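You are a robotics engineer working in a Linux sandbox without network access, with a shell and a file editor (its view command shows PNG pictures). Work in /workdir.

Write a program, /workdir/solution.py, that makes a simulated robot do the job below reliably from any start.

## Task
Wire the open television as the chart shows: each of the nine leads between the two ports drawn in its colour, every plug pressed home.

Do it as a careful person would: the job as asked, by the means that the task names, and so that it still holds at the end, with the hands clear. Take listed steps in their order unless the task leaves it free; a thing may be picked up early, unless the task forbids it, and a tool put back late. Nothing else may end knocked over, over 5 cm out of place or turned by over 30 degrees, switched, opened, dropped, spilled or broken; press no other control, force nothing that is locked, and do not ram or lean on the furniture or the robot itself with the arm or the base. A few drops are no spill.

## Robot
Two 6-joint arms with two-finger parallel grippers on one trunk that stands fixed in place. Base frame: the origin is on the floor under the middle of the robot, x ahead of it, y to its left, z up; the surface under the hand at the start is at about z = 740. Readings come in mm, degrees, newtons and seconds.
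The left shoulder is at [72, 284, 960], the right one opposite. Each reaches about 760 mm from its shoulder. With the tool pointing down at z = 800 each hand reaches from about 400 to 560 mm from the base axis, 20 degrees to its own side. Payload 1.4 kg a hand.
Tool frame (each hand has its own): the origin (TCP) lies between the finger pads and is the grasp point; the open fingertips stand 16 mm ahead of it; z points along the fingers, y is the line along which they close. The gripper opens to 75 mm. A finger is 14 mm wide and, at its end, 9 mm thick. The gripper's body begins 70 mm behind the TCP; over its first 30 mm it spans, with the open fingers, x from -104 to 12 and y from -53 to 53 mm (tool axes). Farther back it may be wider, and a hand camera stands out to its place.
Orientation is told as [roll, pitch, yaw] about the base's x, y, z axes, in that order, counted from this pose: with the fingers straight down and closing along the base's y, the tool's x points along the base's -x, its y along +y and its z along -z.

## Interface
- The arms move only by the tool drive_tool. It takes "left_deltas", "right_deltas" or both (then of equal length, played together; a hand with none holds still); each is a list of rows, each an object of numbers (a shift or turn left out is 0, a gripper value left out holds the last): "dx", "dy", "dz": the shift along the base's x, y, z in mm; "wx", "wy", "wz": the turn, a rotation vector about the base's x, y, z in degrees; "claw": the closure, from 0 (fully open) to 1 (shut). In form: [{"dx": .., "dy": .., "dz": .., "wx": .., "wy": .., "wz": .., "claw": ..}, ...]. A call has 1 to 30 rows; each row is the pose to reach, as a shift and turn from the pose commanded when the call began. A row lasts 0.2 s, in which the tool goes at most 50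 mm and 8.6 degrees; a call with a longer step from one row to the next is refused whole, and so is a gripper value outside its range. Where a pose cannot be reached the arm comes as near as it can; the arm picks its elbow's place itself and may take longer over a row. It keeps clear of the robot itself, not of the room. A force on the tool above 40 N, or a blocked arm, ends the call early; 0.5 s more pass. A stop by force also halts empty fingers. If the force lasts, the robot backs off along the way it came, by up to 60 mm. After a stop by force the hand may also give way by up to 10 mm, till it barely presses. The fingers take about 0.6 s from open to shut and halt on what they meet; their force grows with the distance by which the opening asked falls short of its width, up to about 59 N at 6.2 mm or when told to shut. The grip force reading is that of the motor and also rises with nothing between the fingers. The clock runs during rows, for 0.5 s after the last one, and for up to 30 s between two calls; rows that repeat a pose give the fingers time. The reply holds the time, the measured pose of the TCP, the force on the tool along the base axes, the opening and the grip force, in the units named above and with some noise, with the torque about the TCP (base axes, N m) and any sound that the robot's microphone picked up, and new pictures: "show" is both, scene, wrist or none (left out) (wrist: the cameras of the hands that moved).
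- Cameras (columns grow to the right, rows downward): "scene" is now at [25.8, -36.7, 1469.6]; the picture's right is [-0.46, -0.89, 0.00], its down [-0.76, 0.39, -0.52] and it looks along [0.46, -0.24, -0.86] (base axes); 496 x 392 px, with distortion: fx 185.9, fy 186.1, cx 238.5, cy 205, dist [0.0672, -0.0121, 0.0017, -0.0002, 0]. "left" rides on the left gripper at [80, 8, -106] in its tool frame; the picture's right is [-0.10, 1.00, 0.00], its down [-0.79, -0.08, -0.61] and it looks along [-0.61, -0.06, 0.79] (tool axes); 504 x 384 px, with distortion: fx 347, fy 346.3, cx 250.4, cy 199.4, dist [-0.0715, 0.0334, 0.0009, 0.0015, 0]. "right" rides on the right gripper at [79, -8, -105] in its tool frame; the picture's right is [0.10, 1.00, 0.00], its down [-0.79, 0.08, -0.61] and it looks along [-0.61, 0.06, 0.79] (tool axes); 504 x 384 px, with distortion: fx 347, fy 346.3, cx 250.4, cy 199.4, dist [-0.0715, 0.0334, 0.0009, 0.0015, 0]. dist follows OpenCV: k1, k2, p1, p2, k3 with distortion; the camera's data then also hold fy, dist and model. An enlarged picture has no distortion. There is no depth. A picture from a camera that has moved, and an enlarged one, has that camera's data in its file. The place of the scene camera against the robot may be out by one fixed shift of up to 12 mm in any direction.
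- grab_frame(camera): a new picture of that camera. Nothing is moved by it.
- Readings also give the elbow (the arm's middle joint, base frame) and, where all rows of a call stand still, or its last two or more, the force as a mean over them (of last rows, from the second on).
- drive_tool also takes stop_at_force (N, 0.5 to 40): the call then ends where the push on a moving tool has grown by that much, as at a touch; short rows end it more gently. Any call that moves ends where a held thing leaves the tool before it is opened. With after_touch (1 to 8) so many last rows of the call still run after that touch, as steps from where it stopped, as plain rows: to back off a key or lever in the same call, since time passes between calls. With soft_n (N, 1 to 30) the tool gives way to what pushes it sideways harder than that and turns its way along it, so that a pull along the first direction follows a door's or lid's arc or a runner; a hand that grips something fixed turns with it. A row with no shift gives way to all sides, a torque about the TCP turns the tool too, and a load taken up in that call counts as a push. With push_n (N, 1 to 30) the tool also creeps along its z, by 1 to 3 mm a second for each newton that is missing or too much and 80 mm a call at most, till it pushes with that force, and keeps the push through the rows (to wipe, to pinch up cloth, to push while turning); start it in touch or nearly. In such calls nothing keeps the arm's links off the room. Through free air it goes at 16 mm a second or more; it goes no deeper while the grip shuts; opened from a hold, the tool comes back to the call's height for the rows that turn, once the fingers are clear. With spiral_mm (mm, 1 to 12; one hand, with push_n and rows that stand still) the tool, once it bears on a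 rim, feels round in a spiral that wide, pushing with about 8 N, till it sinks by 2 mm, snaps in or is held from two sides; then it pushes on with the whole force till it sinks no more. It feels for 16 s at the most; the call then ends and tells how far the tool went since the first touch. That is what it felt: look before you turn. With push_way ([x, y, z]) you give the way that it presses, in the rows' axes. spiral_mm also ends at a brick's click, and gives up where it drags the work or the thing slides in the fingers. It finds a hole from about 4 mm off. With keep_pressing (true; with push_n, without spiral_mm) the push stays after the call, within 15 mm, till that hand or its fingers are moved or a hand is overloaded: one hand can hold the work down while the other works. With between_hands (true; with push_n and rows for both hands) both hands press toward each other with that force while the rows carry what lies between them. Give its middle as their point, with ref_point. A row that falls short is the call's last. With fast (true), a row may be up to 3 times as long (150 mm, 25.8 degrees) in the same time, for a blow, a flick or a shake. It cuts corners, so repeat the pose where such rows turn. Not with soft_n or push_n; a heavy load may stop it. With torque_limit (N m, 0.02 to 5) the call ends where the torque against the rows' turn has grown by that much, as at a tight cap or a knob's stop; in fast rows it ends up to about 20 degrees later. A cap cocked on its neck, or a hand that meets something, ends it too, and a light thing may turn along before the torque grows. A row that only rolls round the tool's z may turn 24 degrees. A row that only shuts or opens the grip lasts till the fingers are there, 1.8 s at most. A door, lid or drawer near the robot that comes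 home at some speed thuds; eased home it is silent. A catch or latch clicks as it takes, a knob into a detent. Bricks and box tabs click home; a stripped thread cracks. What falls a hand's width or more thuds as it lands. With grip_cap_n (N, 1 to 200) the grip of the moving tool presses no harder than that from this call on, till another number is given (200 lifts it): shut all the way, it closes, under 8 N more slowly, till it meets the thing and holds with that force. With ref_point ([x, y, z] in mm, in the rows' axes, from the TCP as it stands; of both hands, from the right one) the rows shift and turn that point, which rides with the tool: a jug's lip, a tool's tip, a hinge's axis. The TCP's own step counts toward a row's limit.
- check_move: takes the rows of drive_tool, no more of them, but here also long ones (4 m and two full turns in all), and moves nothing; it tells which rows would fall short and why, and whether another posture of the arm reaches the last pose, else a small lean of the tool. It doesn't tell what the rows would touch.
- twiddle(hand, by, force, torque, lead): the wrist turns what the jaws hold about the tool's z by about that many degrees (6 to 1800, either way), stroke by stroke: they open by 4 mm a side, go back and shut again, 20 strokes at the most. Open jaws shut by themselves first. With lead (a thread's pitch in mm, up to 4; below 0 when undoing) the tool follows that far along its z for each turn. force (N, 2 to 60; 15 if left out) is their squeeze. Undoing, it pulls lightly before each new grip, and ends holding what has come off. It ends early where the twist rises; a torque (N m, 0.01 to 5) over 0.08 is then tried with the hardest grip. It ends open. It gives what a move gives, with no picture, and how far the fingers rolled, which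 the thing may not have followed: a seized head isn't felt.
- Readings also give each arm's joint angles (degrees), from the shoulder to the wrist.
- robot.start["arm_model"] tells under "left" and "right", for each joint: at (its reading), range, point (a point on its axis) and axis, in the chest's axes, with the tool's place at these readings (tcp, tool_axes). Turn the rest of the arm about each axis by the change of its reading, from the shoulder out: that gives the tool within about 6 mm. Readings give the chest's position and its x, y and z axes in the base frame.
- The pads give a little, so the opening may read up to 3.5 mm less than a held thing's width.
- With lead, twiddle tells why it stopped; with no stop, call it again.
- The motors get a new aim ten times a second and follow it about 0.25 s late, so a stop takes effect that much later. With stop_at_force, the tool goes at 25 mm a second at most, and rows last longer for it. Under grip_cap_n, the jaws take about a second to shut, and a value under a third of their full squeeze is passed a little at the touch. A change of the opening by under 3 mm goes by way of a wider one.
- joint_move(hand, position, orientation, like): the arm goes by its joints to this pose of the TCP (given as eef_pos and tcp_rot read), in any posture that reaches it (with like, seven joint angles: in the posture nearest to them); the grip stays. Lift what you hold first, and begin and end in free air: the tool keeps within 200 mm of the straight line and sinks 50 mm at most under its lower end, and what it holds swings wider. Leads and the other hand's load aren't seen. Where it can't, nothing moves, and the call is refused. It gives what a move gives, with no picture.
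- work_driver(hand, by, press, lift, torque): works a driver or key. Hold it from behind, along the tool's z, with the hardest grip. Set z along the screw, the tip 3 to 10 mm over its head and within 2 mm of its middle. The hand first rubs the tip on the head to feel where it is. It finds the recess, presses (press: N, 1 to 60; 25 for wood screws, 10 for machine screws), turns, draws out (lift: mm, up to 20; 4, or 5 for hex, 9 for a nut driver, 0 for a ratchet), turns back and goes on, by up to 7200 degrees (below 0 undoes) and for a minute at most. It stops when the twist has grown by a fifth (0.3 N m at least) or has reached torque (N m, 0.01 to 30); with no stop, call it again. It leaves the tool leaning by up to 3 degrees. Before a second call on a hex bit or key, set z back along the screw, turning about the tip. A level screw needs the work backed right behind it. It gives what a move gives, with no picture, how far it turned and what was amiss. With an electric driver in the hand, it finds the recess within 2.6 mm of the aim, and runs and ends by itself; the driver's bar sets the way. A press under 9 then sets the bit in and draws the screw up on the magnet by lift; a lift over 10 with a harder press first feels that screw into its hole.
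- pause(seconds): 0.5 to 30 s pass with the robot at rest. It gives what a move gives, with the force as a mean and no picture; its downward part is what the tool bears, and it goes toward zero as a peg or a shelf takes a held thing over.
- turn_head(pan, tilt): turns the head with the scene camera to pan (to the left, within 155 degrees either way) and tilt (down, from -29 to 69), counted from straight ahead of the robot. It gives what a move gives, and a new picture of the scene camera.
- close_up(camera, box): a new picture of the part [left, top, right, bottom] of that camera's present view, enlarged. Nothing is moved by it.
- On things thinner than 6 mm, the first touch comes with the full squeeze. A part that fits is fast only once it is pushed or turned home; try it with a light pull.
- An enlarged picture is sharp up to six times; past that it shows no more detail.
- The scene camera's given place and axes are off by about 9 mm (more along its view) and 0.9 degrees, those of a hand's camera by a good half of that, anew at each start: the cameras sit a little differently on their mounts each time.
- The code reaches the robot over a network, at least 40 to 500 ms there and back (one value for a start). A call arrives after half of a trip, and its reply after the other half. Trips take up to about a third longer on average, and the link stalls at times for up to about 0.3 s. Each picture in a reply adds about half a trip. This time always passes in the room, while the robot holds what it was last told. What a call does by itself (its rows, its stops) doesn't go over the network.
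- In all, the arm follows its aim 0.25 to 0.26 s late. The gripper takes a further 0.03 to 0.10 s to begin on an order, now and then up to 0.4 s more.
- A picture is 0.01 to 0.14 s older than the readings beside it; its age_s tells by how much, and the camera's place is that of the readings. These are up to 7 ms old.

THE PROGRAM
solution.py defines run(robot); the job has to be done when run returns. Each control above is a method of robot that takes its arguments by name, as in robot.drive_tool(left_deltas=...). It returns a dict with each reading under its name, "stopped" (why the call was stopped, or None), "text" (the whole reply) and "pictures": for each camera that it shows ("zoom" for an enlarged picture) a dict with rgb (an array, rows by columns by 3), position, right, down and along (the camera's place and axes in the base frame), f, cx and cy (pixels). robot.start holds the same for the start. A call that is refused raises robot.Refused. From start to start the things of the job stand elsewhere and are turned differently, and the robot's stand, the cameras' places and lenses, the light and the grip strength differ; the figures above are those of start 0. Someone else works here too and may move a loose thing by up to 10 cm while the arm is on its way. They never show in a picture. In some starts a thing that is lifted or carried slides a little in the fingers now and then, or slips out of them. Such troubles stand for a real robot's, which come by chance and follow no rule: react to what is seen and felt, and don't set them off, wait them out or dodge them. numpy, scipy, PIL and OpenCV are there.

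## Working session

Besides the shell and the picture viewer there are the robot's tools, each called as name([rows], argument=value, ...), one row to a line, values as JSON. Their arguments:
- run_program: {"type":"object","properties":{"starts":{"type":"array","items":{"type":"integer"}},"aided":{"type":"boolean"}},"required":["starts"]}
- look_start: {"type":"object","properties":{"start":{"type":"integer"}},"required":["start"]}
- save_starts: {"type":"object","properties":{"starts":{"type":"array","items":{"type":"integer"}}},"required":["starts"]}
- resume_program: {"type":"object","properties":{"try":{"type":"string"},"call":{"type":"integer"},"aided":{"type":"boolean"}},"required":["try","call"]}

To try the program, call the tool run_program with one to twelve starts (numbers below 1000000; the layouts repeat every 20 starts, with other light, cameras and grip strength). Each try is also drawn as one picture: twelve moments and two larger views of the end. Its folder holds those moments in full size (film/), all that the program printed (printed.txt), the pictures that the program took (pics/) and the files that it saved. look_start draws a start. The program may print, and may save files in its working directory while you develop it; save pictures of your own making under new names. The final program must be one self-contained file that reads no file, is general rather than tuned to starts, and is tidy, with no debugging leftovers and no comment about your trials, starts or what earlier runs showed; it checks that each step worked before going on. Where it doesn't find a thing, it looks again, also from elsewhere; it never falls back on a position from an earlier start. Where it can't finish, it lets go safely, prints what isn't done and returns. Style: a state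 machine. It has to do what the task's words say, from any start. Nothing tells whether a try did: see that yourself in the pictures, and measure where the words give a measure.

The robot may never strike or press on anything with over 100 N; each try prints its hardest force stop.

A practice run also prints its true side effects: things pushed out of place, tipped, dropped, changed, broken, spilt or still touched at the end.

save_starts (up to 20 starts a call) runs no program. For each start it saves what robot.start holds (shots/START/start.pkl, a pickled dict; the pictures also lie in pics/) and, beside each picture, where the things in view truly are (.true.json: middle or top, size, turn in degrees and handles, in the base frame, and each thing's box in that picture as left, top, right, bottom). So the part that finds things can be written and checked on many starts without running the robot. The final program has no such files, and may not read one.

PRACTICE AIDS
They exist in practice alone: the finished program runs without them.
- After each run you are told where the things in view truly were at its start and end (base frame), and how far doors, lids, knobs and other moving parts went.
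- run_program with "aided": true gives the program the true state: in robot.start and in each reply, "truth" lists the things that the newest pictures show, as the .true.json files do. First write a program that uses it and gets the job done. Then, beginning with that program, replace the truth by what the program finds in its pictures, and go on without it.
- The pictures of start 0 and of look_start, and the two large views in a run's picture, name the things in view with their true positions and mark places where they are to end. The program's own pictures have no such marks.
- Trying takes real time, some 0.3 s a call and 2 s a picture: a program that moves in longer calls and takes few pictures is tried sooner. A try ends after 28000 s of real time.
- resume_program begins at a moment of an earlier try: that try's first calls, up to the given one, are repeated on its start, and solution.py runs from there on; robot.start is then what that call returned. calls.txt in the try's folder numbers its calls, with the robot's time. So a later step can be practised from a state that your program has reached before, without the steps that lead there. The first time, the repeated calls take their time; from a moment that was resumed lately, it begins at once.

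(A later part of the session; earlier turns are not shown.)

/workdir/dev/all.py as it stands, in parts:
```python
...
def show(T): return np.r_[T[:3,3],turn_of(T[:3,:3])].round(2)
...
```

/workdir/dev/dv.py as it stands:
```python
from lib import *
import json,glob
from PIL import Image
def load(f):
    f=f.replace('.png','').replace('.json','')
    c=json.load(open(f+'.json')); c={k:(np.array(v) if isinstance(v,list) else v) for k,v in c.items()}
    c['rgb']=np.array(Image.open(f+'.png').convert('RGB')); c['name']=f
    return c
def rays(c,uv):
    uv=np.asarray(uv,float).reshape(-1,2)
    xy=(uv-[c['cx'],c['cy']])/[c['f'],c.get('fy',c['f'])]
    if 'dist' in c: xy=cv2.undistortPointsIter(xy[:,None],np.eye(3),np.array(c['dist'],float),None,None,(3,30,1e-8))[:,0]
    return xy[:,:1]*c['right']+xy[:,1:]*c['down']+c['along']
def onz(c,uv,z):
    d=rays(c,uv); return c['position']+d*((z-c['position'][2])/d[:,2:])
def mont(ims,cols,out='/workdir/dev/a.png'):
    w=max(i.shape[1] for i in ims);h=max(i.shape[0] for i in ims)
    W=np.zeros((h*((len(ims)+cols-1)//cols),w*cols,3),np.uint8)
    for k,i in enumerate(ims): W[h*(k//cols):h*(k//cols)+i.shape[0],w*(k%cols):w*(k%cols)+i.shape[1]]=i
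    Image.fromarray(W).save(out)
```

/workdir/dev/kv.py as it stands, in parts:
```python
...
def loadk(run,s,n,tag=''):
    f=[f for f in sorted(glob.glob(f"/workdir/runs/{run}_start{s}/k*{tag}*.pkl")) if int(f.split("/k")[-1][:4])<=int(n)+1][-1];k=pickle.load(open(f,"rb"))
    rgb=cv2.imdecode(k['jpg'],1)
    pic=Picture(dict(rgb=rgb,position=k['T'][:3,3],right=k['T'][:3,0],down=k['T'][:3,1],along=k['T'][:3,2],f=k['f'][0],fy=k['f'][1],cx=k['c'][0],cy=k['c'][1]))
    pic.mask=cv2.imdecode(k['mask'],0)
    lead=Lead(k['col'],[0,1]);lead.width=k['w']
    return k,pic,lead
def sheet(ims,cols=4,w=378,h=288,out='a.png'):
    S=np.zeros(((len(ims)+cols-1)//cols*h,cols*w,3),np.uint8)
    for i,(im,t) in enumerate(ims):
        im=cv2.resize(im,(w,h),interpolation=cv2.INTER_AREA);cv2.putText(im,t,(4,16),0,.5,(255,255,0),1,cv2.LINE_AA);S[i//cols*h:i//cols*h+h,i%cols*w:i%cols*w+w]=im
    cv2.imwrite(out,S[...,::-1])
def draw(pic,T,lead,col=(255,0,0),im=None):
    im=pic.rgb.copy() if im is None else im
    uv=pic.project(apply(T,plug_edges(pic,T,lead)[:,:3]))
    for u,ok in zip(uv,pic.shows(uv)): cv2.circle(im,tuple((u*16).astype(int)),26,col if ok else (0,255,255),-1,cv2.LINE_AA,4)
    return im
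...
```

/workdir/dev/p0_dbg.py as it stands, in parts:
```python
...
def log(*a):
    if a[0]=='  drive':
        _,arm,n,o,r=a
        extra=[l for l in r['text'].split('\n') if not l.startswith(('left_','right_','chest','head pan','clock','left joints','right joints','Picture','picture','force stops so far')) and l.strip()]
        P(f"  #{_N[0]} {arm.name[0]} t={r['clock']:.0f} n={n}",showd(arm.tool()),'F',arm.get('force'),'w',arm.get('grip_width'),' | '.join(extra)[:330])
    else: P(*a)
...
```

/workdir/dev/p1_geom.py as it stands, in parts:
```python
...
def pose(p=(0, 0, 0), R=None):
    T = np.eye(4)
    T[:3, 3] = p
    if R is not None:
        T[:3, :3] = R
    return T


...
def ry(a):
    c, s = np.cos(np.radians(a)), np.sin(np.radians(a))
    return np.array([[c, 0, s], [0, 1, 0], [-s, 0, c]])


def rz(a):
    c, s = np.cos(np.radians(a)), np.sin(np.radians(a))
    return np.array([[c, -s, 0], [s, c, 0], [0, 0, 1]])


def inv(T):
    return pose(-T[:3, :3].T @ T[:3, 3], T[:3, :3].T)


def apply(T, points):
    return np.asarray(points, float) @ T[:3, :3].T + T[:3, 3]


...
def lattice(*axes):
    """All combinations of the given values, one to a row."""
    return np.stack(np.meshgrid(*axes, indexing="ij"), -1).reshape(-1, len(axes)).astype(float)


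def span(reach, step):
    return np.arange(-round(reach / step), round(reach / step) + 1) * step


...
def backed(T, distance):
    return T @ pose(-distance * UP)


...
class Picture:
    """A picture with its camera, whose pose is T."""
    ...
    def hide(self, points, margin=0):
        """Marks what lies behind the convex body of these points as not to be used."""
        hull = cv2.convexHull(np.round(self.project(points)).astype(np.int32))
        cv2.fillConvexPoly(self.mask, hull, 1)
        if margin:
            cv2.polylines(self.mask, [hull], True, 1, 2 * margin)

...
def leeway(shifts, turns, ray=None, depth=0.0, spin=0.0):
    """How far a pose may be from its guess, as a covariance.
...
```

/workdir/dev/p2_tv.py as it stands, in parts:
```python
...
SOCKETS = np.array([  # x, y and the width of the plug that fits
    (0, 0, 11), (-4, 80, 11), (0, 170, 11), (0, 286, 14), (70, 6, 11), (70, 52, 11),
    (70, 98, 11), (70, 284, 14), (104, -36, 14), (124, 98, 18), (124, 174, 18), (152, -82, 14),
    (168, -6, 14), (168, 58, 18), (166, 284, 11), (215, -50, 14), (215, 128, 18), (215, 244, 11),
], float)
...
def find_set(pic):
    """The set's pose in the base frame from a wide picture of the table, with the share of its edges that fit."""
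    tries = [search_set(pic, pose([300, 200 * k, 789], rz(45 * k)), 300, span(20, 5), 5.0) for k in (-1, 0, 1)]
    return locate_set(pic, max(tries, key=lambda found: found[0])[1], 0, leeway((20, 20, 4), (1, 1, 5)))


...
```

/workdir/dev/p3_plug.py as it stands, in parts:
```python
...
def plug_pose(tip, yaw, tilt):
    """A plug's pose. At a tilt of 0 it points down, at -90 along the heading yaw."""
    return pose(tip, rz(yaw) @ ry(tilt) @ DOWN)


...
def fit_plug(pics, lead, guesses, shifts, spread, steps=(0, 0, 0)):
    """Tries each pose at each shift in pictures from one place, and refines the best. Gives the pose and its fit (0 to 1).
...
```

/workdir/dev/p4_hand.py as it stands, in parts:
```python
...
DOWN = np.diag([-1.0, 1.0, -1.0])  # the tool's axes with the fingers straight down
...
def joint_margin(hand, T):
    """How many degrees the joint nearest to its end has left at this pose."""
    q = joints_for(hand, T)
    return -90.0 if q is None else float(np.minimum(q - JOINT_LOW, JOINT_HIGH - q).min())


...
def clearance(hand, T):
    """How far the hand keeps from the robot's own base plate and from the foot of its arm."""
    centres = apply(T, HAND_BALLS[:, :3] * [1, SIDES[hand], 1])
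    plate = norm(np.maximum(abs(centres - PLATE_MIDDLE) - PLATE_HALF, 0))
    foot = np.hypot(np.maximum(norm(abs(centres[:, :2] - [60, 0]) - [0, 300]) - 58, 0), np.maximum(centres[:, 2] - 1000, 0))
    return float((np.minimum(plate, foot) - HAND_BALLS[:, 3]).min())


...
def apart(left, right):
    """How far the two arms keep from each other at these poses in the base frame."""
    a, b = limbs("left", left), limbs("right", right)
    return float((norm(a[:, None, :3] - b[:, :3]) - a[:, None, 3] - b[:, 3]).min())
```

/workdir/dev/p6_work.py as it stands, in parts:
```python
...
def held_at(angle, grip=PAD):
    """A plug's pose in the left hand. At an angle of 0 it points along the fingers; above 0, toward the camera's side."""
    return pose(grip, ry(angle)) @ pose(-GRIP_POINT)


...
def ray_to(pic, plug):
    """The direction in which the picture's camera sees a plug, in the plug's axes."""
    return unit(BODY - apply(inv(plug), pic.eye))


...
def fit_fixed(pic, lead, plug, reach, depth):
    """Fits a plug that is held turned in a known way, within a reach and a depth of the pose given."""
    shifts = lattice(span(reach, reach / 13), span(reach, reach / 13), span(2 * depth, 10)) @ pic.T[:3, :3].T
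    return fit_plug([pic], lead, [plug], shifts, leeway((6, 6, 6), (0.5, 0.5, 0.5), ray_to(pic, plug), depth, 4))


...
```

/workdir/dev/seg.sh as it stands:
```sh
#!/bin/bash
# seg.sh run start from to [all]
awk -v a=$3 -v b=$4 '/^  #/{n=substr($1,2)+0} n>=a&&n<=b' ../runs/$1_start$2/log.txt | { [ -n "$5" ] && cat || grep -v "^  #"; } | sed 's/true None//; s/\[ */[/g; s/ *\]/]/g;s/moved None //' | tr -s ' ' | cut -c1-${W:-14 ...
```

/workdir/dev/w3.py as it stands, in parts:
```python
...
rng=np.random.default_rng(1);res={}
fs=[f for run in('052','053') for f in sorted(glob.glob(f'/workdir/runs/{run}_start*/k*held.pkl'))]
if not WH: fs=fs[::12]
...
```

```bash
cd /workdir/dev; cat all.py; cat > r2.py <<'E'
from all import *
import json,glob
for s in (1,6,8,10,15,16):
    fs=glob.glob(f'/workdir/shots/{s}/start.pkl')
    if not fs: print(s,'none');continue
    st=pickle.load(open(fs[0],'rb'));pic=Picture(st['pictures']['scene']);T,sh=find_set(pic)
    P_=apply(T,np.c_[SOCKETS[:,:2],np.zeros(18)])
    print(s,show(T),round(sh,2),'min x',P_[:,0].min().round(),[tuple(p[:2].round().astype(int).tolist()) for p in P_[[0,1,2,3,7,11,15,17]]])
E
python r2.py; ls /workdir/shots
```

```text
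import glob,os
for _f in sorted(glob.glob(os.path.dirname(os.path.abspath(__file__))+'/p[0-8]_*.py')): exec(compile(open(_f).read(),_f,'exec'))
from dv import load,mont,pickle,rpy2R,json
np.set_printoptions(precision=2,suppress=True,linewidth=170)
def show(T): return np.r_[T[:3,3],turn_of(T[:3,:3])].round(2)
def dots(pic,P,k=1,col=(255,0,0),im=None):
    im=cv2.resize(pic.rgb,None,fx=k,fy=k,interpolation=cv2.INTER_CUBIC) if im is None else im
    for u in pic.project(P): cv2.circle(im,tuple(((u+.5)*k*16-8).astype(int)),12,col,-1,cv2.LINE_AA,4)
    return im
1 [222.47 252.48 786.08  -0.8    0.02  45.53] 0.4 min x 18.0 [(222, 252), (163, 306), (101, 372), (18, 453), (69, 501), (387, 304), (409, 371), (199, 577)]
6 [190.03 322.   781.42  -1.58  -0.19  45.53] 0.47 min x -14.0 [(190, 322), (130, 375), (69, 441), (-14, 522), (36, 571), (355, 373), (376, 440), (167, 646)]
8 [263.41 284.52 792.48  -0.14   0.29  41.79] 0.52 min x 73.0 [(263, 285), (207, 341), (150, 411), (73, 498), (126, 543), (431, 325), (457, 391), (261, 610)]
10 [248.67 198.37 789.83  -0.59   0.21  48.91] 0.47 min x 33.0 [(249, 198), (186, 248), (121, 310), (33, 386), (81, 438), (410, 259), (428, 328), (206, 521)]
15 [284.55 284.33 786.46  -0.64  -0.35  47.29] 0.43 min x 74.0 [(285, 284), (223, 336), (160, 400), (74, 478), (123, 528), (448, 340), (467, 408), (251, 608)]
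16 [203.56 270.27 783.96  -0.81  -0.21  37.08] 0.39 min x 31.0 [(204, 270), (152, 332), (101, 406), (31, 498), (88, 539), (374, 297), (405, 360), (228, 595)]
0
1
10
11
12
13
14
15
16
17
18
19
2
3
4
5
6
7
8
9
```

```bash
cd /workdir/dev; ls ../shots/1 ../shots/1/pics; python - <<'E'
import cv2,glob,numpy as np
ims=[cv2.imread(glob.glob(f'/workdir/shots/{s}/pics/*scene*.png')[0]) for s in (1,6,8,15)]
cv2.imwrite('a.png',cv2.resize(np.vstack([np.hstack(ims[:2]),np.hstack(ims[2:])]),None,fx=1.3,fy=1.3))
E
```

```text
../shots/1:
pics
start.pkl

../shots/1/pics:
000_left.json
000_left.png
000_left.true.json
000_right.json
000_right.png
000_right.true.json
000_scene.json
000_scene.png
000_scene.true.json
```

View /workdir/dev/a.png

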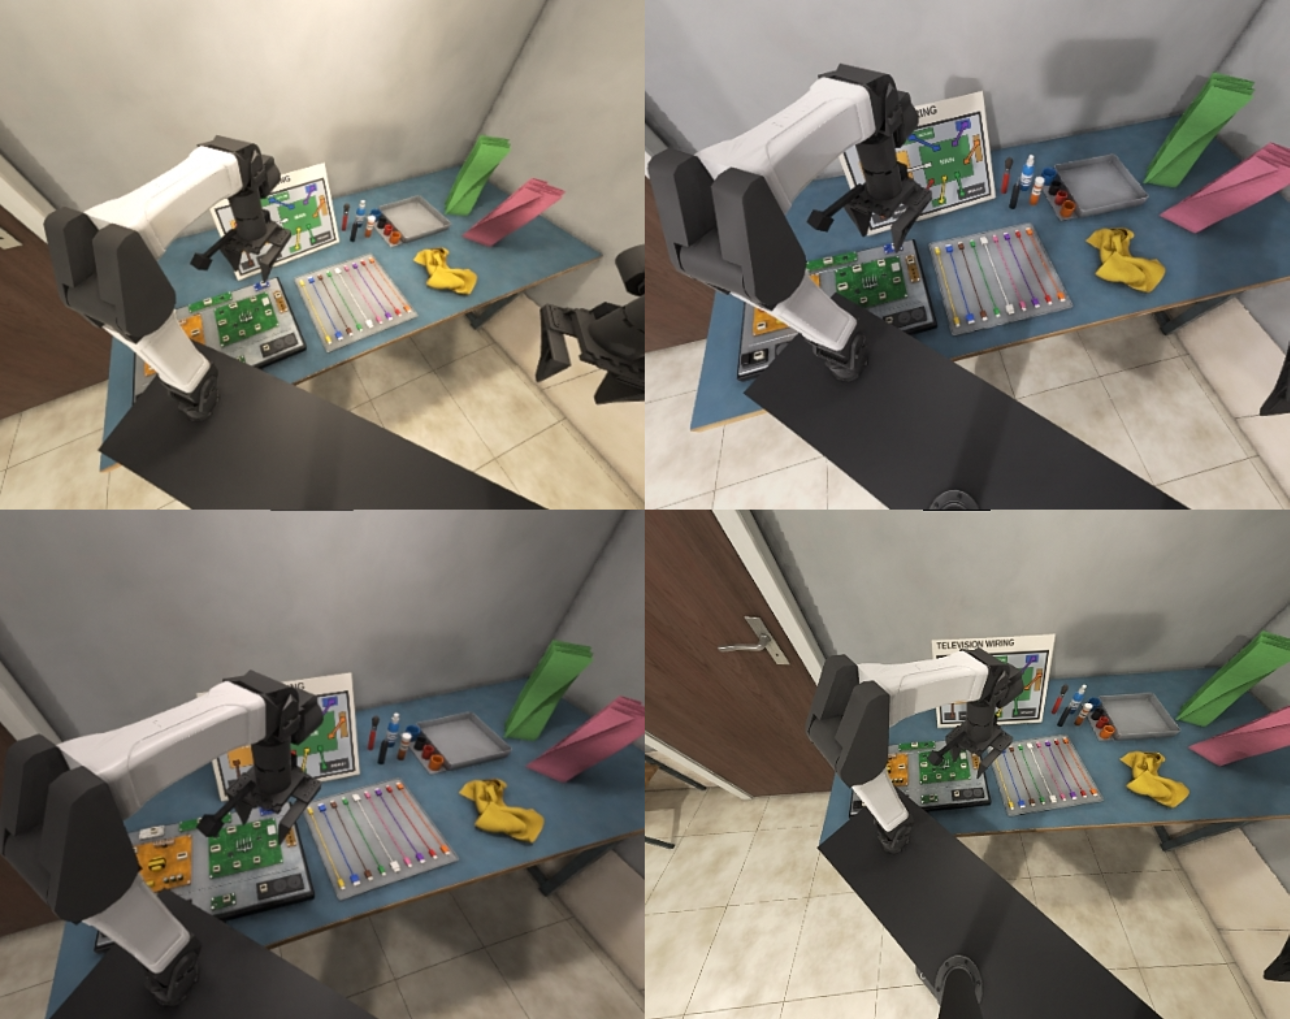

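```bash
cd /workdir/dev; cp -r /dev/null /dev/null 2>/dev/null; mkdir -p old7; cp p[0-8]_*.py old7/; cat > r3.py <<'E'
from all import *
def room(h,T): return min(joint_margin(h,T)-4,(clearance(h,T)-10)/2)
def rng_(h,p,lean):
    ok=[y for y in range(-180,180,5) if room(h,pose(p,rz(y)@ry(lean)@DOWN))>0]
    return f"{ok[0]}..{ok[-1]}({len(ok)*5})" if ok else '-'
for p in [(300,0),(350,0),(400,0),(350,-60),(400,-60),(450,0),(350,60)]:
    print(p,'R',[(z,l,rng_('right',[*p,z],l)) for z in(1150,1230) for l in(-55,-70,-90)])
    print('        L',[(z,rng_('left',[*p,z],-90)) for z in(950,1000,1080,1170)])
print('give')
for p in [(330,0,1080),(330,-60,1080),(380,0,1080),(330,0,1030),(300,0,1100)]:
  for yaw in(-90,-75,-60):
    o=[]
    for tilt in(-80,-100):
      plug=plug_pose(p,yaw,tilt)
      o.append((tilt,[int(room('left',plug@inv(held_at(a)))) for a in(-15,18,45)],[int(room('right',backed(plug@inv(pose([1,0,9],ry(-100))),d))) for d in(0,50,90)],int(apart(plug@inv(held_at(18)),plug@inv(pose([1,0,9],ry(-100)))))))
    print(p,yaw,o)
E
python r3.py
```

```text
(300, 0) R [(1150, -55, '0..105(110)'), (1150, -70, '-10..110(125)'), (1150, -90, '-5..105(115)'), (1230, -55, '20..85(70)'), (1230, -70, '0..105(110)'), (1230, -90, '-5..105(115)')]
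        L [(950, '-105..-15(95)'), (1000, '-105..5(115)'), (1080, '-105..5(115)'), (1170, '-105..5(115)')]
(350, 0) R [(1150, -55, '-5..100(110)'), (1150, -70, '-15..105(125)'), (1150, -90, '-10..105(120)'), (1230, -55, '20..70(55)'), (1230, -70, '-5..95(105)'), (1230, -90, '-10..105(120)')]
        L [(950, '-105..10(120)'), (1000, '-105..10(120)'), (1080, '-105..10(120)'), (1170, '-105..10(120)')]
(400, 0) R [(1150, -55, '-10..90(105)'), (1150, -70, '-20..100(125)'), (1150, -90, '-20..100(125)'), (1230, -55, '40..45(10)'), (1230, -70, '-5..90(100)'), (1230, -90, '-20..100(125)')]
        L [(950, '-100..20(125)'), (1000, '-100..20(125)'), (1080, '-100..20(125)'), (1170, '-100..20(125)')]
(350, -60) R [(1150, -55, '-15..95(115)'), (1150, -70, '-20..100(125)'), (1150, -90, '-15..95(115)'), (1230, -55, '5..70(70)'), (1230, -70, '-10..90(105)'), (1230, -90, '-15..95(115)')]
        L [(950, '-110..10(125)'), (1000, '-110..10(125)'), (1080, '-110..10(125)'), (1170, '-110..10(125)')]
(400, -60) R [(1150, -55, '-15..85(105)'), (1150, -70, '-25..95(125)'), (1150, -90, '-25..95(125)'), (1230, -55, '10..60(55)'), (1230, -70, '-15..85(105)'), (1230, -90, '-25..95(125)')]
        L [(950, '-110..15(130)'), (1000, '-110..15(130)'), (1080, '-110..15(130)'), (1170, '-110..15(130)')]
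(450, 0) R [(1150, -55, '-5..80(90)'), (1150, -70, '-20..95(120)'), (1150, -90, '-25..100(130)'), (1230, -55, '-'), (1230, -70, '0..75(80)'), (1230, -90, '-25..100(130)')]
        L [(950, '-100..25(130)'), (1000, '-100..25(130)'), (1080, '-100..25(130)'), (1170, '-100..25(130)')]
(350, 60) R [(1150, -55, '5..100(100)'), (1150, -70, '-10..110(125)'), (1150, -90, '-10..110(125)'), (1230, -55, '-'), (1230, -70, '5..95(95)'), (1230, -90, '-10..110(125)')]
        L [(950, '-95..15(115)'), (1000, '-95..15(115)'), (1080, '-95..15(115)'), (1170, '-95..15(115)')]
give
(330, 0, 1080) -90 [(-80, [30, 11, -58], [-13, -13, -30], 16), (-100, [16, -49, -77], [-29, -94, -94], 16)]
(330, 0, 1080) -75 [(-80, [46, 21, -47], [-8, -25, -94], 16), (-100, [33, -34, -76], [-94, -94, -94], 16)]
(330, 0, 1080) -60 [(-80, [52, 17, -40], [-19, -94, -94], 16), (-100, [28, -24, -75], [-94, -94, -94], 16)]
(330, -60, 1080) -90 [(-80, [37, 20, -45], [-4, -14, -28], 16), (-100, [26, -35, -67], [-21, -94, -94], 16)]
(330, -60, 1080) -75 [(-80, [54, 28, -37], [-8, -24, -94], 16), (-100, [38, -25, -66], [-22, -94, -94], 16)]
(330, -60, 1080) -60 [(-80, [59, 24, -33], [-17, -94, -94], 16), (-100, [34, -20, -65], [-24, -94, -94], 16)]
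(380, 0, 1080) -90 [(-80, [27, 8, -54], [-9, -24, -94], 16), (-100, [13, -47, -70], [-94, -94, -94], 16)]
(380, 0, 1080) -75 [(-80, [41, 23, -44], [-18, -94, -94], 16), (-100, [32, -32, -69], [-94, -94, -94], 16)]
(380, 0, 1080) -60 [(-80, [59, 24, -37], [-94, -94, -94], 16), (-100, [34, -23, -68], [-94, -94, -94], 16)]
(330, 0, 1030) -90 [(-80, [30, -3, -69], [-13, -11, -9], 16), (-100, [16, -61, -84], [-19, -29, -94], 16)]
(330, 0, 1030) -75 [(-80, [46, 10, -62], [3, -7, -20], 16), (-100, [24, -51, -84], [-12, -94, -94], 16)]
(330, 0, 1030) -60 [(-80, [41, 9, -59], [-4, -19, -94], 16), (-100, [18, -46, -84], [-14, -94, -94], 16)]
(300, 0, 1100) -90 [(-80, [32, 17, -54], [-17, -17, -36], 16), (-100, [18, -44, -77], [-33, -94, -94], 16)]
(300, 0, 1100) -75 [(-80, [49, 20, -41], [-10, -28, -94], 16), (-100, [33, -25, -75], [-94, -94, -94], 16)]
(300, 0, 1100) -60 [(-80, [54, 17, -32], [-20, -94, -94], 16), (-100, [29, -13, -74], [-94, -94, -94], 16)]
```

```bash
cd /workdir/dev; cat > r3.py <<'E'
from all import *
def room(h,T): return min(joint_margin(h,T)-4,(clearance(h,T)-10)/2)
H=pose([1,0,9],ry(-100))
for p in [(380,0,1080),(380,-60,1080)]:
  for yaw in(-75,-60,-45,-30):
    o=[]
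    for tw in(-90,-60,60,90):
      plug=plug_pose(p,yaw,-90)@pose(R=rz(tw))
      o.append((tw,[int(room('left',plug@inv(held_at(a)))) for a in(-15,18,45)],[int(room('right',backed(plug@inv(H),d))) for d in(0,90)],int(apart(plug@inv(held_at(18)),plug@inv(H)))))
    print(p,yaw,o)
# straighten
for hl,hr in((-90,90),(-80,80),(-70,70),(-45,45)):
  for a in(-90,-125):
    A=plug_pose([370,0,1240],hr,-180);R=A@inv(pose([1,0,9],ry(a)))
    print(hl,hr,a,R[:3,2].round(2),R[:3,0].round(2),int(room('right',R)),[(int(room('left',L:=backed(plug_pose([370,0,1240-d],hl,-90),b))),int(apart(L,R))) for d,b in((60,80),(60,0),(130,0),(230,0),(280,0))])
E
python r3.py
```

```text
(380, 0, 1080) -75 [(-90, [10, 24, 20], [-94, -94], 16), (-60, [14, 18, -9], [-94, -94], 16), (60, [30, 0, -106], [9, 6], 16), (90, [20, 10, -67], [23, 9], 16)]
(380, 0, 1080) -60 [(-90, [24, 21, 21], [-94, -94], 16), (-60, [31, 18, -13], [-94, -94], 16), (60, [30, 15, -57], [21, 22], 16), (90, [20, 23, -3], [23, 9], 16)]
(380, 0, 1080) -45 [(-90, [24, 19, 21], [-94, -94], 16), (-60, [35, 17, -25], [-94, -94], 16), (60, [34, 17, -30], [33, 38], 16), (90, [24, 19, 16], [24, 15], 16)]
(380, 0, 1080) -30 [(-90, [21, 22, 1], [-94, -94], 16), (-60, [30, 17, -49], [-94, -94], 16), (60, [35, 18, -15], [44, 35], 16), (90, [24, 20, 22], [24, 21], 16)]
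(380, -60, 1080) -75 [(-90, [18, 24, 24], [-94, -94], 16), (-60, [22, 20, -7], [-94, -94], 16), (60, [37, 10, -126], [15, 13], 16), (90, [24, 20, -72], [16, 5], 16)]
(380, -60, 1080) -60 [(-90, [24, 24, 24], [-94, -94], 16), (-60, [40, 21, -12], [-94, -94], 16), (60, [38, 18, -36], [27, 31], 16), (90, [24, 24, 5], [18, 6], 16)]
(380, -60, 1080) -45 [(-90, [24, 24, 16], [-94, -94], 16), (-60, [41, 20, -25], [-94, -94], 16), (60, [44, 21, -18], [39, 41], 16), (90, [24, 24, 24], [24, 14], 16)]
(380, -60, 1080) -30 [(-90, [24, 24, -2], [-94, -94], 16), (-60, [37, 15, -49], [-94, -94], 16), (60, [32, 21, -10], [36, 27], 16), (90, [24, 24, 24], [24, 8], 16)]
-90 90 -90 [ 0.  1. -0.] [-0. -0. -1.] 15 [(3, 82), (17, 7), (17, 49), (17, 110), (16, 135)]
-90 90 -125 [ 0.    0.82 -0.57] [-0.   -0.57 -0.82] -94 [(3, 43), (17, -18), (17, 42), (17, 136), (16, 181)]
-80 80 -90 [ 0.17  0.98 -0.  ] [-0. -0. -1.] 28 [(16, 79), (29, 6), (29, 41), (28, 109), (14, 134)]
-80 80 -125 [ 0.14  0.81 -0.57] [-0.1  -0.56 -0.82] -94 [(16, 42), (29, -18), (29, 42), (28, 131), (14, 177)]
-70 70 -90 [ 0.34  0.94 -0.  ] [-0. -0. -1.] 42 [(30, 72), (43, 1), (41, 30), (27, 103), (12, 129)]
-70 70 -125 [ 0.28  0.77 -0.57] [-0.2  -0.54 -0.82] -94 [(30, 41), (43, -19), (41, 40), (27, 126), (12, 173)]
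-45 45 -90 [ 0.71  0.71 -0.  ] [-0. -0. -1.] 66 [(42, 18), (52, -30), (37, 0), (21, 75), (11, 104)]
-45 45 -125 [ 0.58  0.58 -0.57] [-0.41 -0.41 -0.82] 1 [(42, 15), (52, -36), (37, 17), (21, 113), (11, 162)]
```

```bash
cd /workdir/dev; cat kv.py; for x in "63 232 247" "77 335 349" "77 352 368" "77 975 991" "73 920 935"; do set -- $x; echo == $x; W=130 ./seg.sh 052 $1 $2 $3 all | grep -E "close|held|SETB|w [0-9]\.|meeting" ; done
```

```text
# kv.py RUN s:n ... -> a.png with fit outline
import sys,glob
from all import *
def loadk(run,s,n,tag=''):
    f=[f for f in sorted(glob.glob(f"/workdir/runs/{run}_start{s}/k*{tag}*.pkl")) if int(f.split("/k")[-1][:4])<=int(n)+1][-1];k=pickle.load(open(f,"rb"))
    rgb=cv2.imdecode(k['jpg'],1)
    pic=Picture(dict(rgb=rgb,position=k['T'][:3,3],right=k['T'][:3,0],down=k['T'][:3,1],along=k['T'][:3,2],f=k['f'][0],fy=k['f'][1],cx=k['c'][0],cy=k['c'][1]))
    pic.mask=cv2.imdecode(k['mask'],0)
    lead=Lead(k['col'],[0,1]);lead.width=k['w']
    return k,pic,lead
def sheet(ims,cols=4,w=378,h=288,out='a.png'):
    S=np.zeros(((len(ims)+cols-1)//cols*h,cols*w,3),np.uint8)
    for i,(im,t) in enumerate(ims):
        im=cv2.resize(im,(w,h),interpolation=cv2.INTER_AREA);cv2.putText(im,t,(4,16),0,.5,(255,255,0),1,cv2.LINE_AA);S[i//cols*h:i//cols*h+h,i%cols*w:i%cols*w+w]=im
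    cv2.imwrite(out,S[...,::-1])
def draw(pic,T,lead,col=(255,0,0),im=None):
    im=pic.rgb.copy() if im is None else im
    uv=pic.project(apply(T,plug_edges(pic,T,lead)[:,:3]))
    for u,ok in zip(uv,pic.shows(uv)): cv2.circle(im,tuple((u*16).astype(int)),26,col if ok else (0,255,255),-1,cv2.LINE_AA,4)
    return im
if __name__=='__main__':
    ims=[]
    for a in sys.argv[2:]:
        s,n,*tag=a.split(':');k,pic,lead=loadk(sys.argv[1],s,n,*tag)
        T=k['guess'] if k['tag']=='slot' else k['P']
        ims.append((draw(pic,T,lead),f"{a} {k['tag']} {k['share']:.2f}"))
    sheet(ims)
== 63 232 247
 held 234 a 39.04 grip [1.5 1. 9.5] moved [-1. 0. 0.9] sh 0.55 tilt 20.12 true 1
meeting [-45. -35. 0. -15. 150. 80. 7.]
 close 240 [101. 193.7 74.4] tilt 34.77 hd -45.16 moved [14.2 3.1 -3.2 0.1 0. 0.1] sh 0.37 true 55
 close 242 [98.7 194.9 75.7] tilt 34.47 hd -47.09 moved [1.1 -1.1 -2.5 1.1 0. 0.3] sh 0.42 true 55
 close 244 [95.2 196.8 76.4] tilt 33.8 hd -50.39 moved [2.4 -1.9 -2.7 2. 0.3 1.] sh 0.4 true 55
 close 246 [95.3 195.3 76.] tilt 33.86 hd -50.12 moved [-1. -0.7 1. -0.2 -0. -0.2] sh 0.37 true 55
SETBACK give the fingers missed its tongue
== 77 335 349
 close 340 [66. 173.3 68.3] tilt 24.51 hd -61.8 moved [20.4 1. 1. 0.8 0. 0.2] sh 0.58 true 37
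 close 342 [67.3 169.6 71.3] tilt 24.9 hd -54.66 moved [-4.8 -0.7 -1.1 -3. -0.3 -1.5] sh 0.67 true 37
 close 345 [68.7 169.7 71.6] tilt 25.0 hd -56.5 moved [-0.6 1.3 0.1 0.8 -0.1 0.4] sh 0.49 true 37
 close 348 [67.6 168.9 72.4] tilt 24.95 hd -59.14 moved [-0.5 -1.3 -0.8 1.1 0. 0.4] sh 0.47 true 37
 #349 r t=746 n=1 [73.9 160.9 76.2 34. 58.5 -51.3] F [-0.7 0. 0.2] w 0.0 
SETBACK give the fingers missed its tongue
== 77 352 368
 held 354 a 21.94 grip [-0.1 -0.5 12.4] moved [-2. -0.2 0.1] sh 0.63 tilt 32.48 true 37
meeting [-45. -35. 0. -15. 100. 80. 6.8]
 close 360 [65.7 228.9 74.] tilt 35.35 hd -43.34 moved [17.7 1. -1.7 -0.9 0. -0.3] sh 0.67 true 40
 close 362 [66.7 226. 76.1] tilt 35.68 hd -41.98 moved [-3.7 -0.5 -0.1 -0.9 -0.1 -0.7] sh 0.69 true 40
 close 364 [67.8 225.4 76.5] tilt 35.92 hd -42.95 moved [-1.1 0.7 0.4 0.5 -0.4 0.2] sh 0.61 true 40
 close 367 [68. 224.8 77.] tilt 36.43 hd -42.58 moved [-0.8 -0.1 -0.1 -0.4 -0.4 -0.4] sh 0.64 true 40
 #368 r t=780 n=1 [71.8 217.7 81.8 34.3 46.1 -47.1] F [-1.8 -1.3 -1.] w 0.1 
SETBACK give the fingers missed its tongue
== 77 975 991
 #975 l t=1828 n=4 [21.3 115. 110.9 5.7 7.5 -0.8] F [-0.9 0.3 -1.3] w 9.6 
 held 976 a -2.54 grip [-1.6 0.9 13.6] moved [-0.8 0.1 -0.2] sh 0.62 tilt 6.5 
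meeting [-60. -25. 0. 0. 125. 80. 7.]
 #977 l t=1832 n=19 [4. 90.6 110.2 -1.3 -13. -59.5] F [-0.3 -1.2 0.4] w 9.6 
 close 982 [8.7 82.4 70.6] tilt 14.93 hd -38.82 moved [1.2 -3.9 9. -1.7 -0. -0.7] sh 0.72 
 close 985 [7.7 81.5 71.4] tilt 14.96 hd -39.0 moved [-0.6 -1.3 -0.8 0. -0. -0.2] sh 0.81 
 close 987 [7.4 81.3 71.4] tilt 15.07 hd -39.18 moved [-0. -0.4 -0.1 0. -0.1 0.2] sh 0.77 
 close 990 [6.5 81.2 71.5] tilt 15.06 hd -38.71 moved [0.4 -0.8 -0.2 -0.1 0. -0.1] sh 0.78 
SETBACK give the fingers missed its tongue
== 73 920 935
 #920 l t=1911 n=11 [-6.1 79.6 62.8 3.1 -6.5 -4.4] F [-0.1 0.3 -1.4] w 9.8 heard: pop
 #921 l t=1914 n=10 [-4.3 80.3 246.1 -3.4 -13.6 -3.7] F [0.8 -0.3 -1.4] w 9.8 
 held 922 a 9.97 grip [-0.2 0.1 12.3] moved [2. 0. 0.7] sh 0.51 tilt 4.89 true 6
 held 922 a 6.43 grip [0.5 0.4 12.7] moved [-0.5 0.3 0.5] sh 0.58 tilt 7.86 true 6
meeting [-60. -25. 0. -15. 100. 80. 7.]
 #923 l t=1920 n=20 [102. -34.4 246.1 -14.1 -30. -73.6] F [-0.4 0.5 -0.5] w 9.8 
 close 928 [100.5 -34.7 210.9] tilt 24.49 hd -60.49 moved [15.1 -5.7 1.1 0.3 0.1 0.1] sh 0.69 true 11
 close 930 [100.3 -34.9 211.8] tilt 24.33 hd -62.31 moved [-0.5 -0.2 -0.8 0.8 -0. 0.3] sh 0.6 true 22
 close 932 [101.6 -35.3 211.5] tilt 25.15 hd -55.79 moved [-0.6 1.2 0.7 -2.8 -0.1 -1.3] sh 0.62 true 22
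 close 934 [101.5 -35.8 210.7] tilt 25.15 hd -54.81 moved [-0. -0.3 0.9 -0.4 0.1 -0.3] sh 0.53 true 22
 #935 r t=1943 n=1 [104.7 -44.6 216.1 46.5 51.8 -59.1] F [-0.6 0. -0.4] w 0.0 
SETBACK give the fingers missed its tongue
```

```bash
cd /workdir/dev; python kv.py 052 77:340 77:347 77:360 77:366 77:982 77:989 73:928 73:933; W=130 ./seg.sh 052 77 989 993 all; W=130 ./seg.sh 052 63 245 248 all
```

```text
 #989 r t=1860 n=11 [13.2 72.2 72.2 42.3 65.4 -46.7] F [1. 0.3 0.3] w 32.5 
 close 990 [6.5 81.2 71.5] tilt 15.06 hd -38.71 moved [0.4 -0.8 -0.2 -0.1 0. -0.1] sh 0.78 
 #991 r t=1861 n=1 [16.8 73.9 73.5 44.1 64.1 -44.8] F [1.3 3.4 1.] w 12.3 
SETBACK give the fingers missed its tongue
STATE recover red 1860.9
 #993 r t=1862 n=1 [14.7 72.9 72.7 42.6 65.2 -46.4] F [1.1 0.2 0.5] w 29.2 

 #245 r t=560 n=13 [99.4 188. 82. 34.6 47.9 -51.8] F [0. -0.3 -0.4] w 35.6 
 close 246 [95.3 195.3 76.] tilt 33.86 hd -50.12 moved [-1. -0.7 1. -0.2 -0. -0.2] sh 0.37 true 55
 #247 r t=566 n=1 [100.4 188.4 81.5 33.7 48.5 -53.4] F [-0.5 0.6 -0.6] w 22.4 
SETBACK give the fingers missed its tongue
STATE recover brown 565.9
```

View /workdir/dev/a.png

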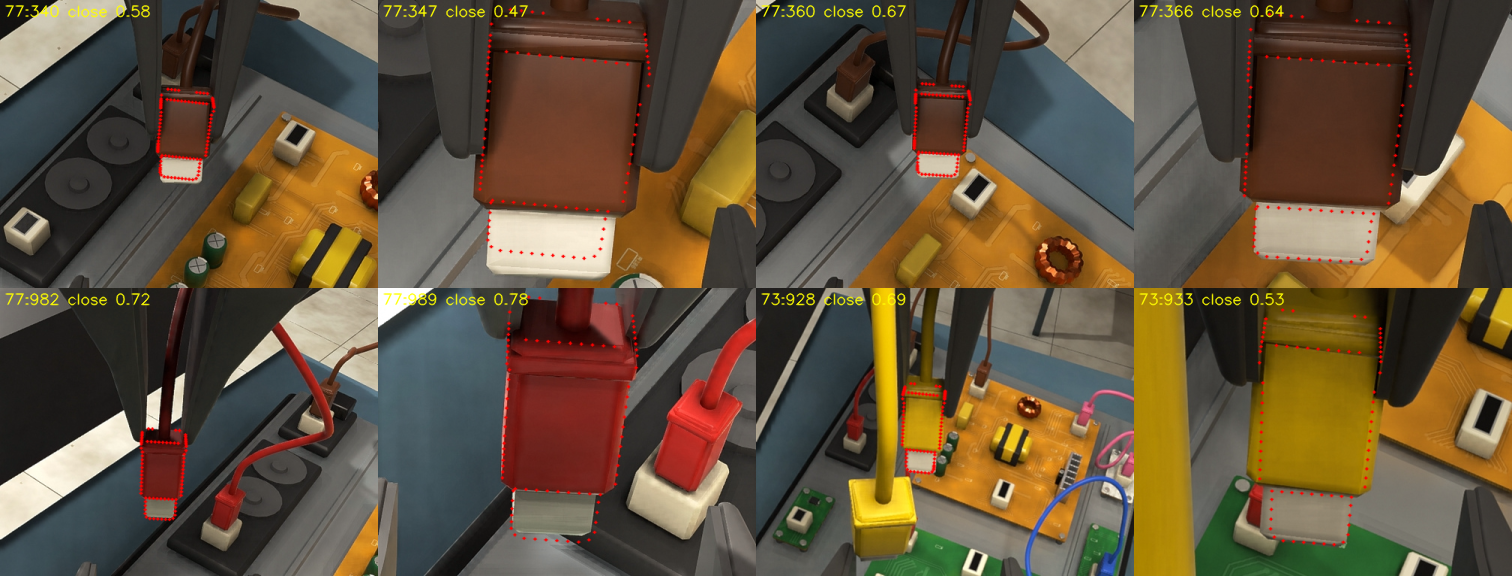

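```bash
cd /workdir/dev; cat > g1.py <<'E'
from kv import *
import re
def gives(run):
    for d in sorted(glob.glob(f'/workdir/runs/{run}_start*')):
        st=None;cur=[]
        for l in list(open(d+'/log.txt'))+['STATE x']:
            if l.startswith('STATE'):
                if cur: yield d.split('start')[-1],cur,last
                cur=[];st=l.split()[1]
            if st=='give' and l.startswith('  close'): cur.append(int(l.split()[1]))
            if l.startswith('  #'): last=l.split(' w ')[-1].split()[0]
def fit_tongue(pic,lead,plug,reach,depth):
    if reach>10: plug=fit_fixed(pic,lead,plug,reach,depth)[0];reach=3
    pic.hide(apply(plug,lattice([-4.5,4.5],[-16,16],[-30,-14.5])))
    shifts=lattice(span(reach,reach/13),span(reach,reach/13),span(8,4))@pic.T[:3,:3].T
    return fit_plug([pic],lead,[plug],shifts,leeway((6,6,6),(0.5,0.5,0.5),ray_to(pic,plug),4,4))
ims=[]
for run in('052','053'):
  for s,ns,w in gives(run):
    if len(ns)<4: continue
    plug=None;o=[]
    for n in ns:
        k,pic,lead=loadk(run,s,n-1,'close')
        first=plug is None
        if first: plug=k['guess']
        plug,sh=fit_tongue(pic,lead,plug,24 if first else 4,5)
        o.append(f"{show(inv(k['P'])@plug)[:3].round(1)} {sh:.2f}")
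    print(run,s,lead.colour,w,*o,'| in tool',(inv(k['tool'])@plug)[:3,3].round(1))
    ims.append((draw(pic,plug,lead),f'{run}:{s} {sh:.2f}'))
sheet(ims,6,252,192)
E
python g1.py
```

```text
052 63 brown 22.4 [-0.2 -0.4  3.7] 0.65 [-7.3  0.1  2.9] 0.36 [-10.9   1.8   6.1] 0.54 [-11.1   1.    6.7] 0.00 | in tool [-7.1  0.4 -0.8]
052 63 brown 9.4 [-1.7 -0.2 -0.8] 0.50 [2.8 0.6 7.7] 0.66 [-0.2  0.2  6.5] 0.72 [2.9 1.  8.9] 0.51 | in tool [-9.   0.8 15.4]
052 63 blue 13.8 [5.5 0.8 2.4] 0.71 [-2.8 -0.2 -1.6] 0.77 [-4.4 -0.4 -2.7] 0.94 [-3.4 -0.2 -2.4] 0.98 | in tool [ 1.9 -0.5  6.6]
052 67 white 13.4 [ 5.1 -0.8  2.4] 0.74 [11.8  0.7  6.9] 0.81 [11.8  0.7  7.4] 0.75 [11.1  0.6  7.5] 0.77 | in tool [-7.9  1.5 21.2]
052 71 brown 9.5 [0.6 0.  0.3] 0.72 [9.5 0.3 5. ] 0.52 [ 4.3 -0.2  2.5] 0.59 [ 4.  -0.4  2.6] 0.49 | in tool [-1.7  0.7 14.7]
052 73 yellow 0.0 [ 3.4 -0.1  1.1] 0.68 [-3.1  0.1 -1.6] 0.77 [-10.2  -0.6  -5.5] 0.79 [-10.3  -0.6  -6.6] 0.86 | in tool [ 5.5 -1.5  0.3]
052 77 brown 0.0 [-13.3  -0.2  -5.5] 0.67 [-10.9  -0.2  -6.1] 0.62 [-8.8 -0.7 -5.2] 0.63 [-7.2 -0.  -4.4] 0.59 | in tool [ 5.3 -1.2  3.3]
052 77 brown 0.1 [-11.3  -0.2  -4.4] 0.96 [-8. -0. -5.] 0.63 [-4.4 -0.1 -3.6] 0.75 [-9.6 -0.1 -7.2] 0.71 | in tool [ 8.1  0.  -0.5]
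052 77 brown 9.5 [-2.7 -0.1 -1.2] 0.80 [ 1.7 -0.1  1. ] 0.75 [ 2.1 -0.   1.3] 0.71 [ 2.3 -0.4  1.6] 0.70 | in tool [-2.4 -1.4 13. ]
052 77 white 13.6 [ 8.6 -0.8  4.2] 0.88 [11.   0.9  6.4] 0.69 [5.6 0.7 3.6] 0.71 [8.4 0.8 6.1] 0.61 | in tool [-6.9  0.6 19. ]
052 77 red 12.3 [6.2 0.  3.1] 0.83 [12.6  0.3  7. ] 0.80 [12.8  0.4  7.9] 0.74 [8.4 0.2 5.6] 0.77 | in tool [-3.3 -1.  19.5]
052 77 red 6.5 [4.2 0.1 2.1] 0.92 [-0.4  0.1 -0.2] 0.77 [0.  0.1 0. ] 0.88 [0.2 0.1 0.1] 0.88 | in tool [-1.7 -1.  11.5]
052 78 white 16.6 [ 0.1  0.  -2. ] 0.66 [-3.4  0.1 -0.4] 0.54 [-13.5  -0.9 -10.6] 0.00 [-20.6  -3.5 -17.7] 0.47 | in tool [  6.5  -5.2 -10.4]
053 17 blue 13.4 [2.9 0.  1.2] 0.91 [-0.2 -1.  -0.1] 0.78 [-0.6 -0.9 -0.3] 0.88 [ 1.2 -1.2  0.7] 0.74 | in tool [-0.1 -1.3  8.8]
053 2 red 1.4 [1.8 0.2 0.9] 0.77 [-2.7 -0.1 -1.3] 0.74 [1.6 0.2 0.7] 0.67 [2.  0.2 1.2] 0.75 | in tool [ 1.7 -1.6 11.6]
053 2 red 1.5 [ 4.  -0.6  6.6] 0.56 [1.3 0.2 0.5] 0.62 [8.5 0.5 4.7] 0.66 [10.5  1.   7.1] 0.49 | in tool [-6.5  2.4 18.2]
053 3 yellow 6.6 [-6.2  0.1 -2.4] 0.67 [0.6 0.  0.1] 0.63 [ 2.5 -0.1  1.2] 0.58 [8.4 0.2 5.2] 0.57 | in tool [-6.   0.4 17.8]
053 4 blue 1.0 [-3.1 -0.  -1.3] 0.84 [-6.1 -0.9 -3.4] 0.83 [-7.6 -1.  -4.8] 0.76 [-2.4 -0.1 -1.6] 0.67 | in tool [ 2.6 -0.1  6.9]
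053 4 blue 13.7 [ 7.6 -0.2  3.3] 0.70 [0.6 0.1 0.4] 0.79 [3.6 0.  2.4] 0.71 [ 2.3 -0.1  1.6] 0.71 | in tool [ 0.3 -0.7 10.9]
```

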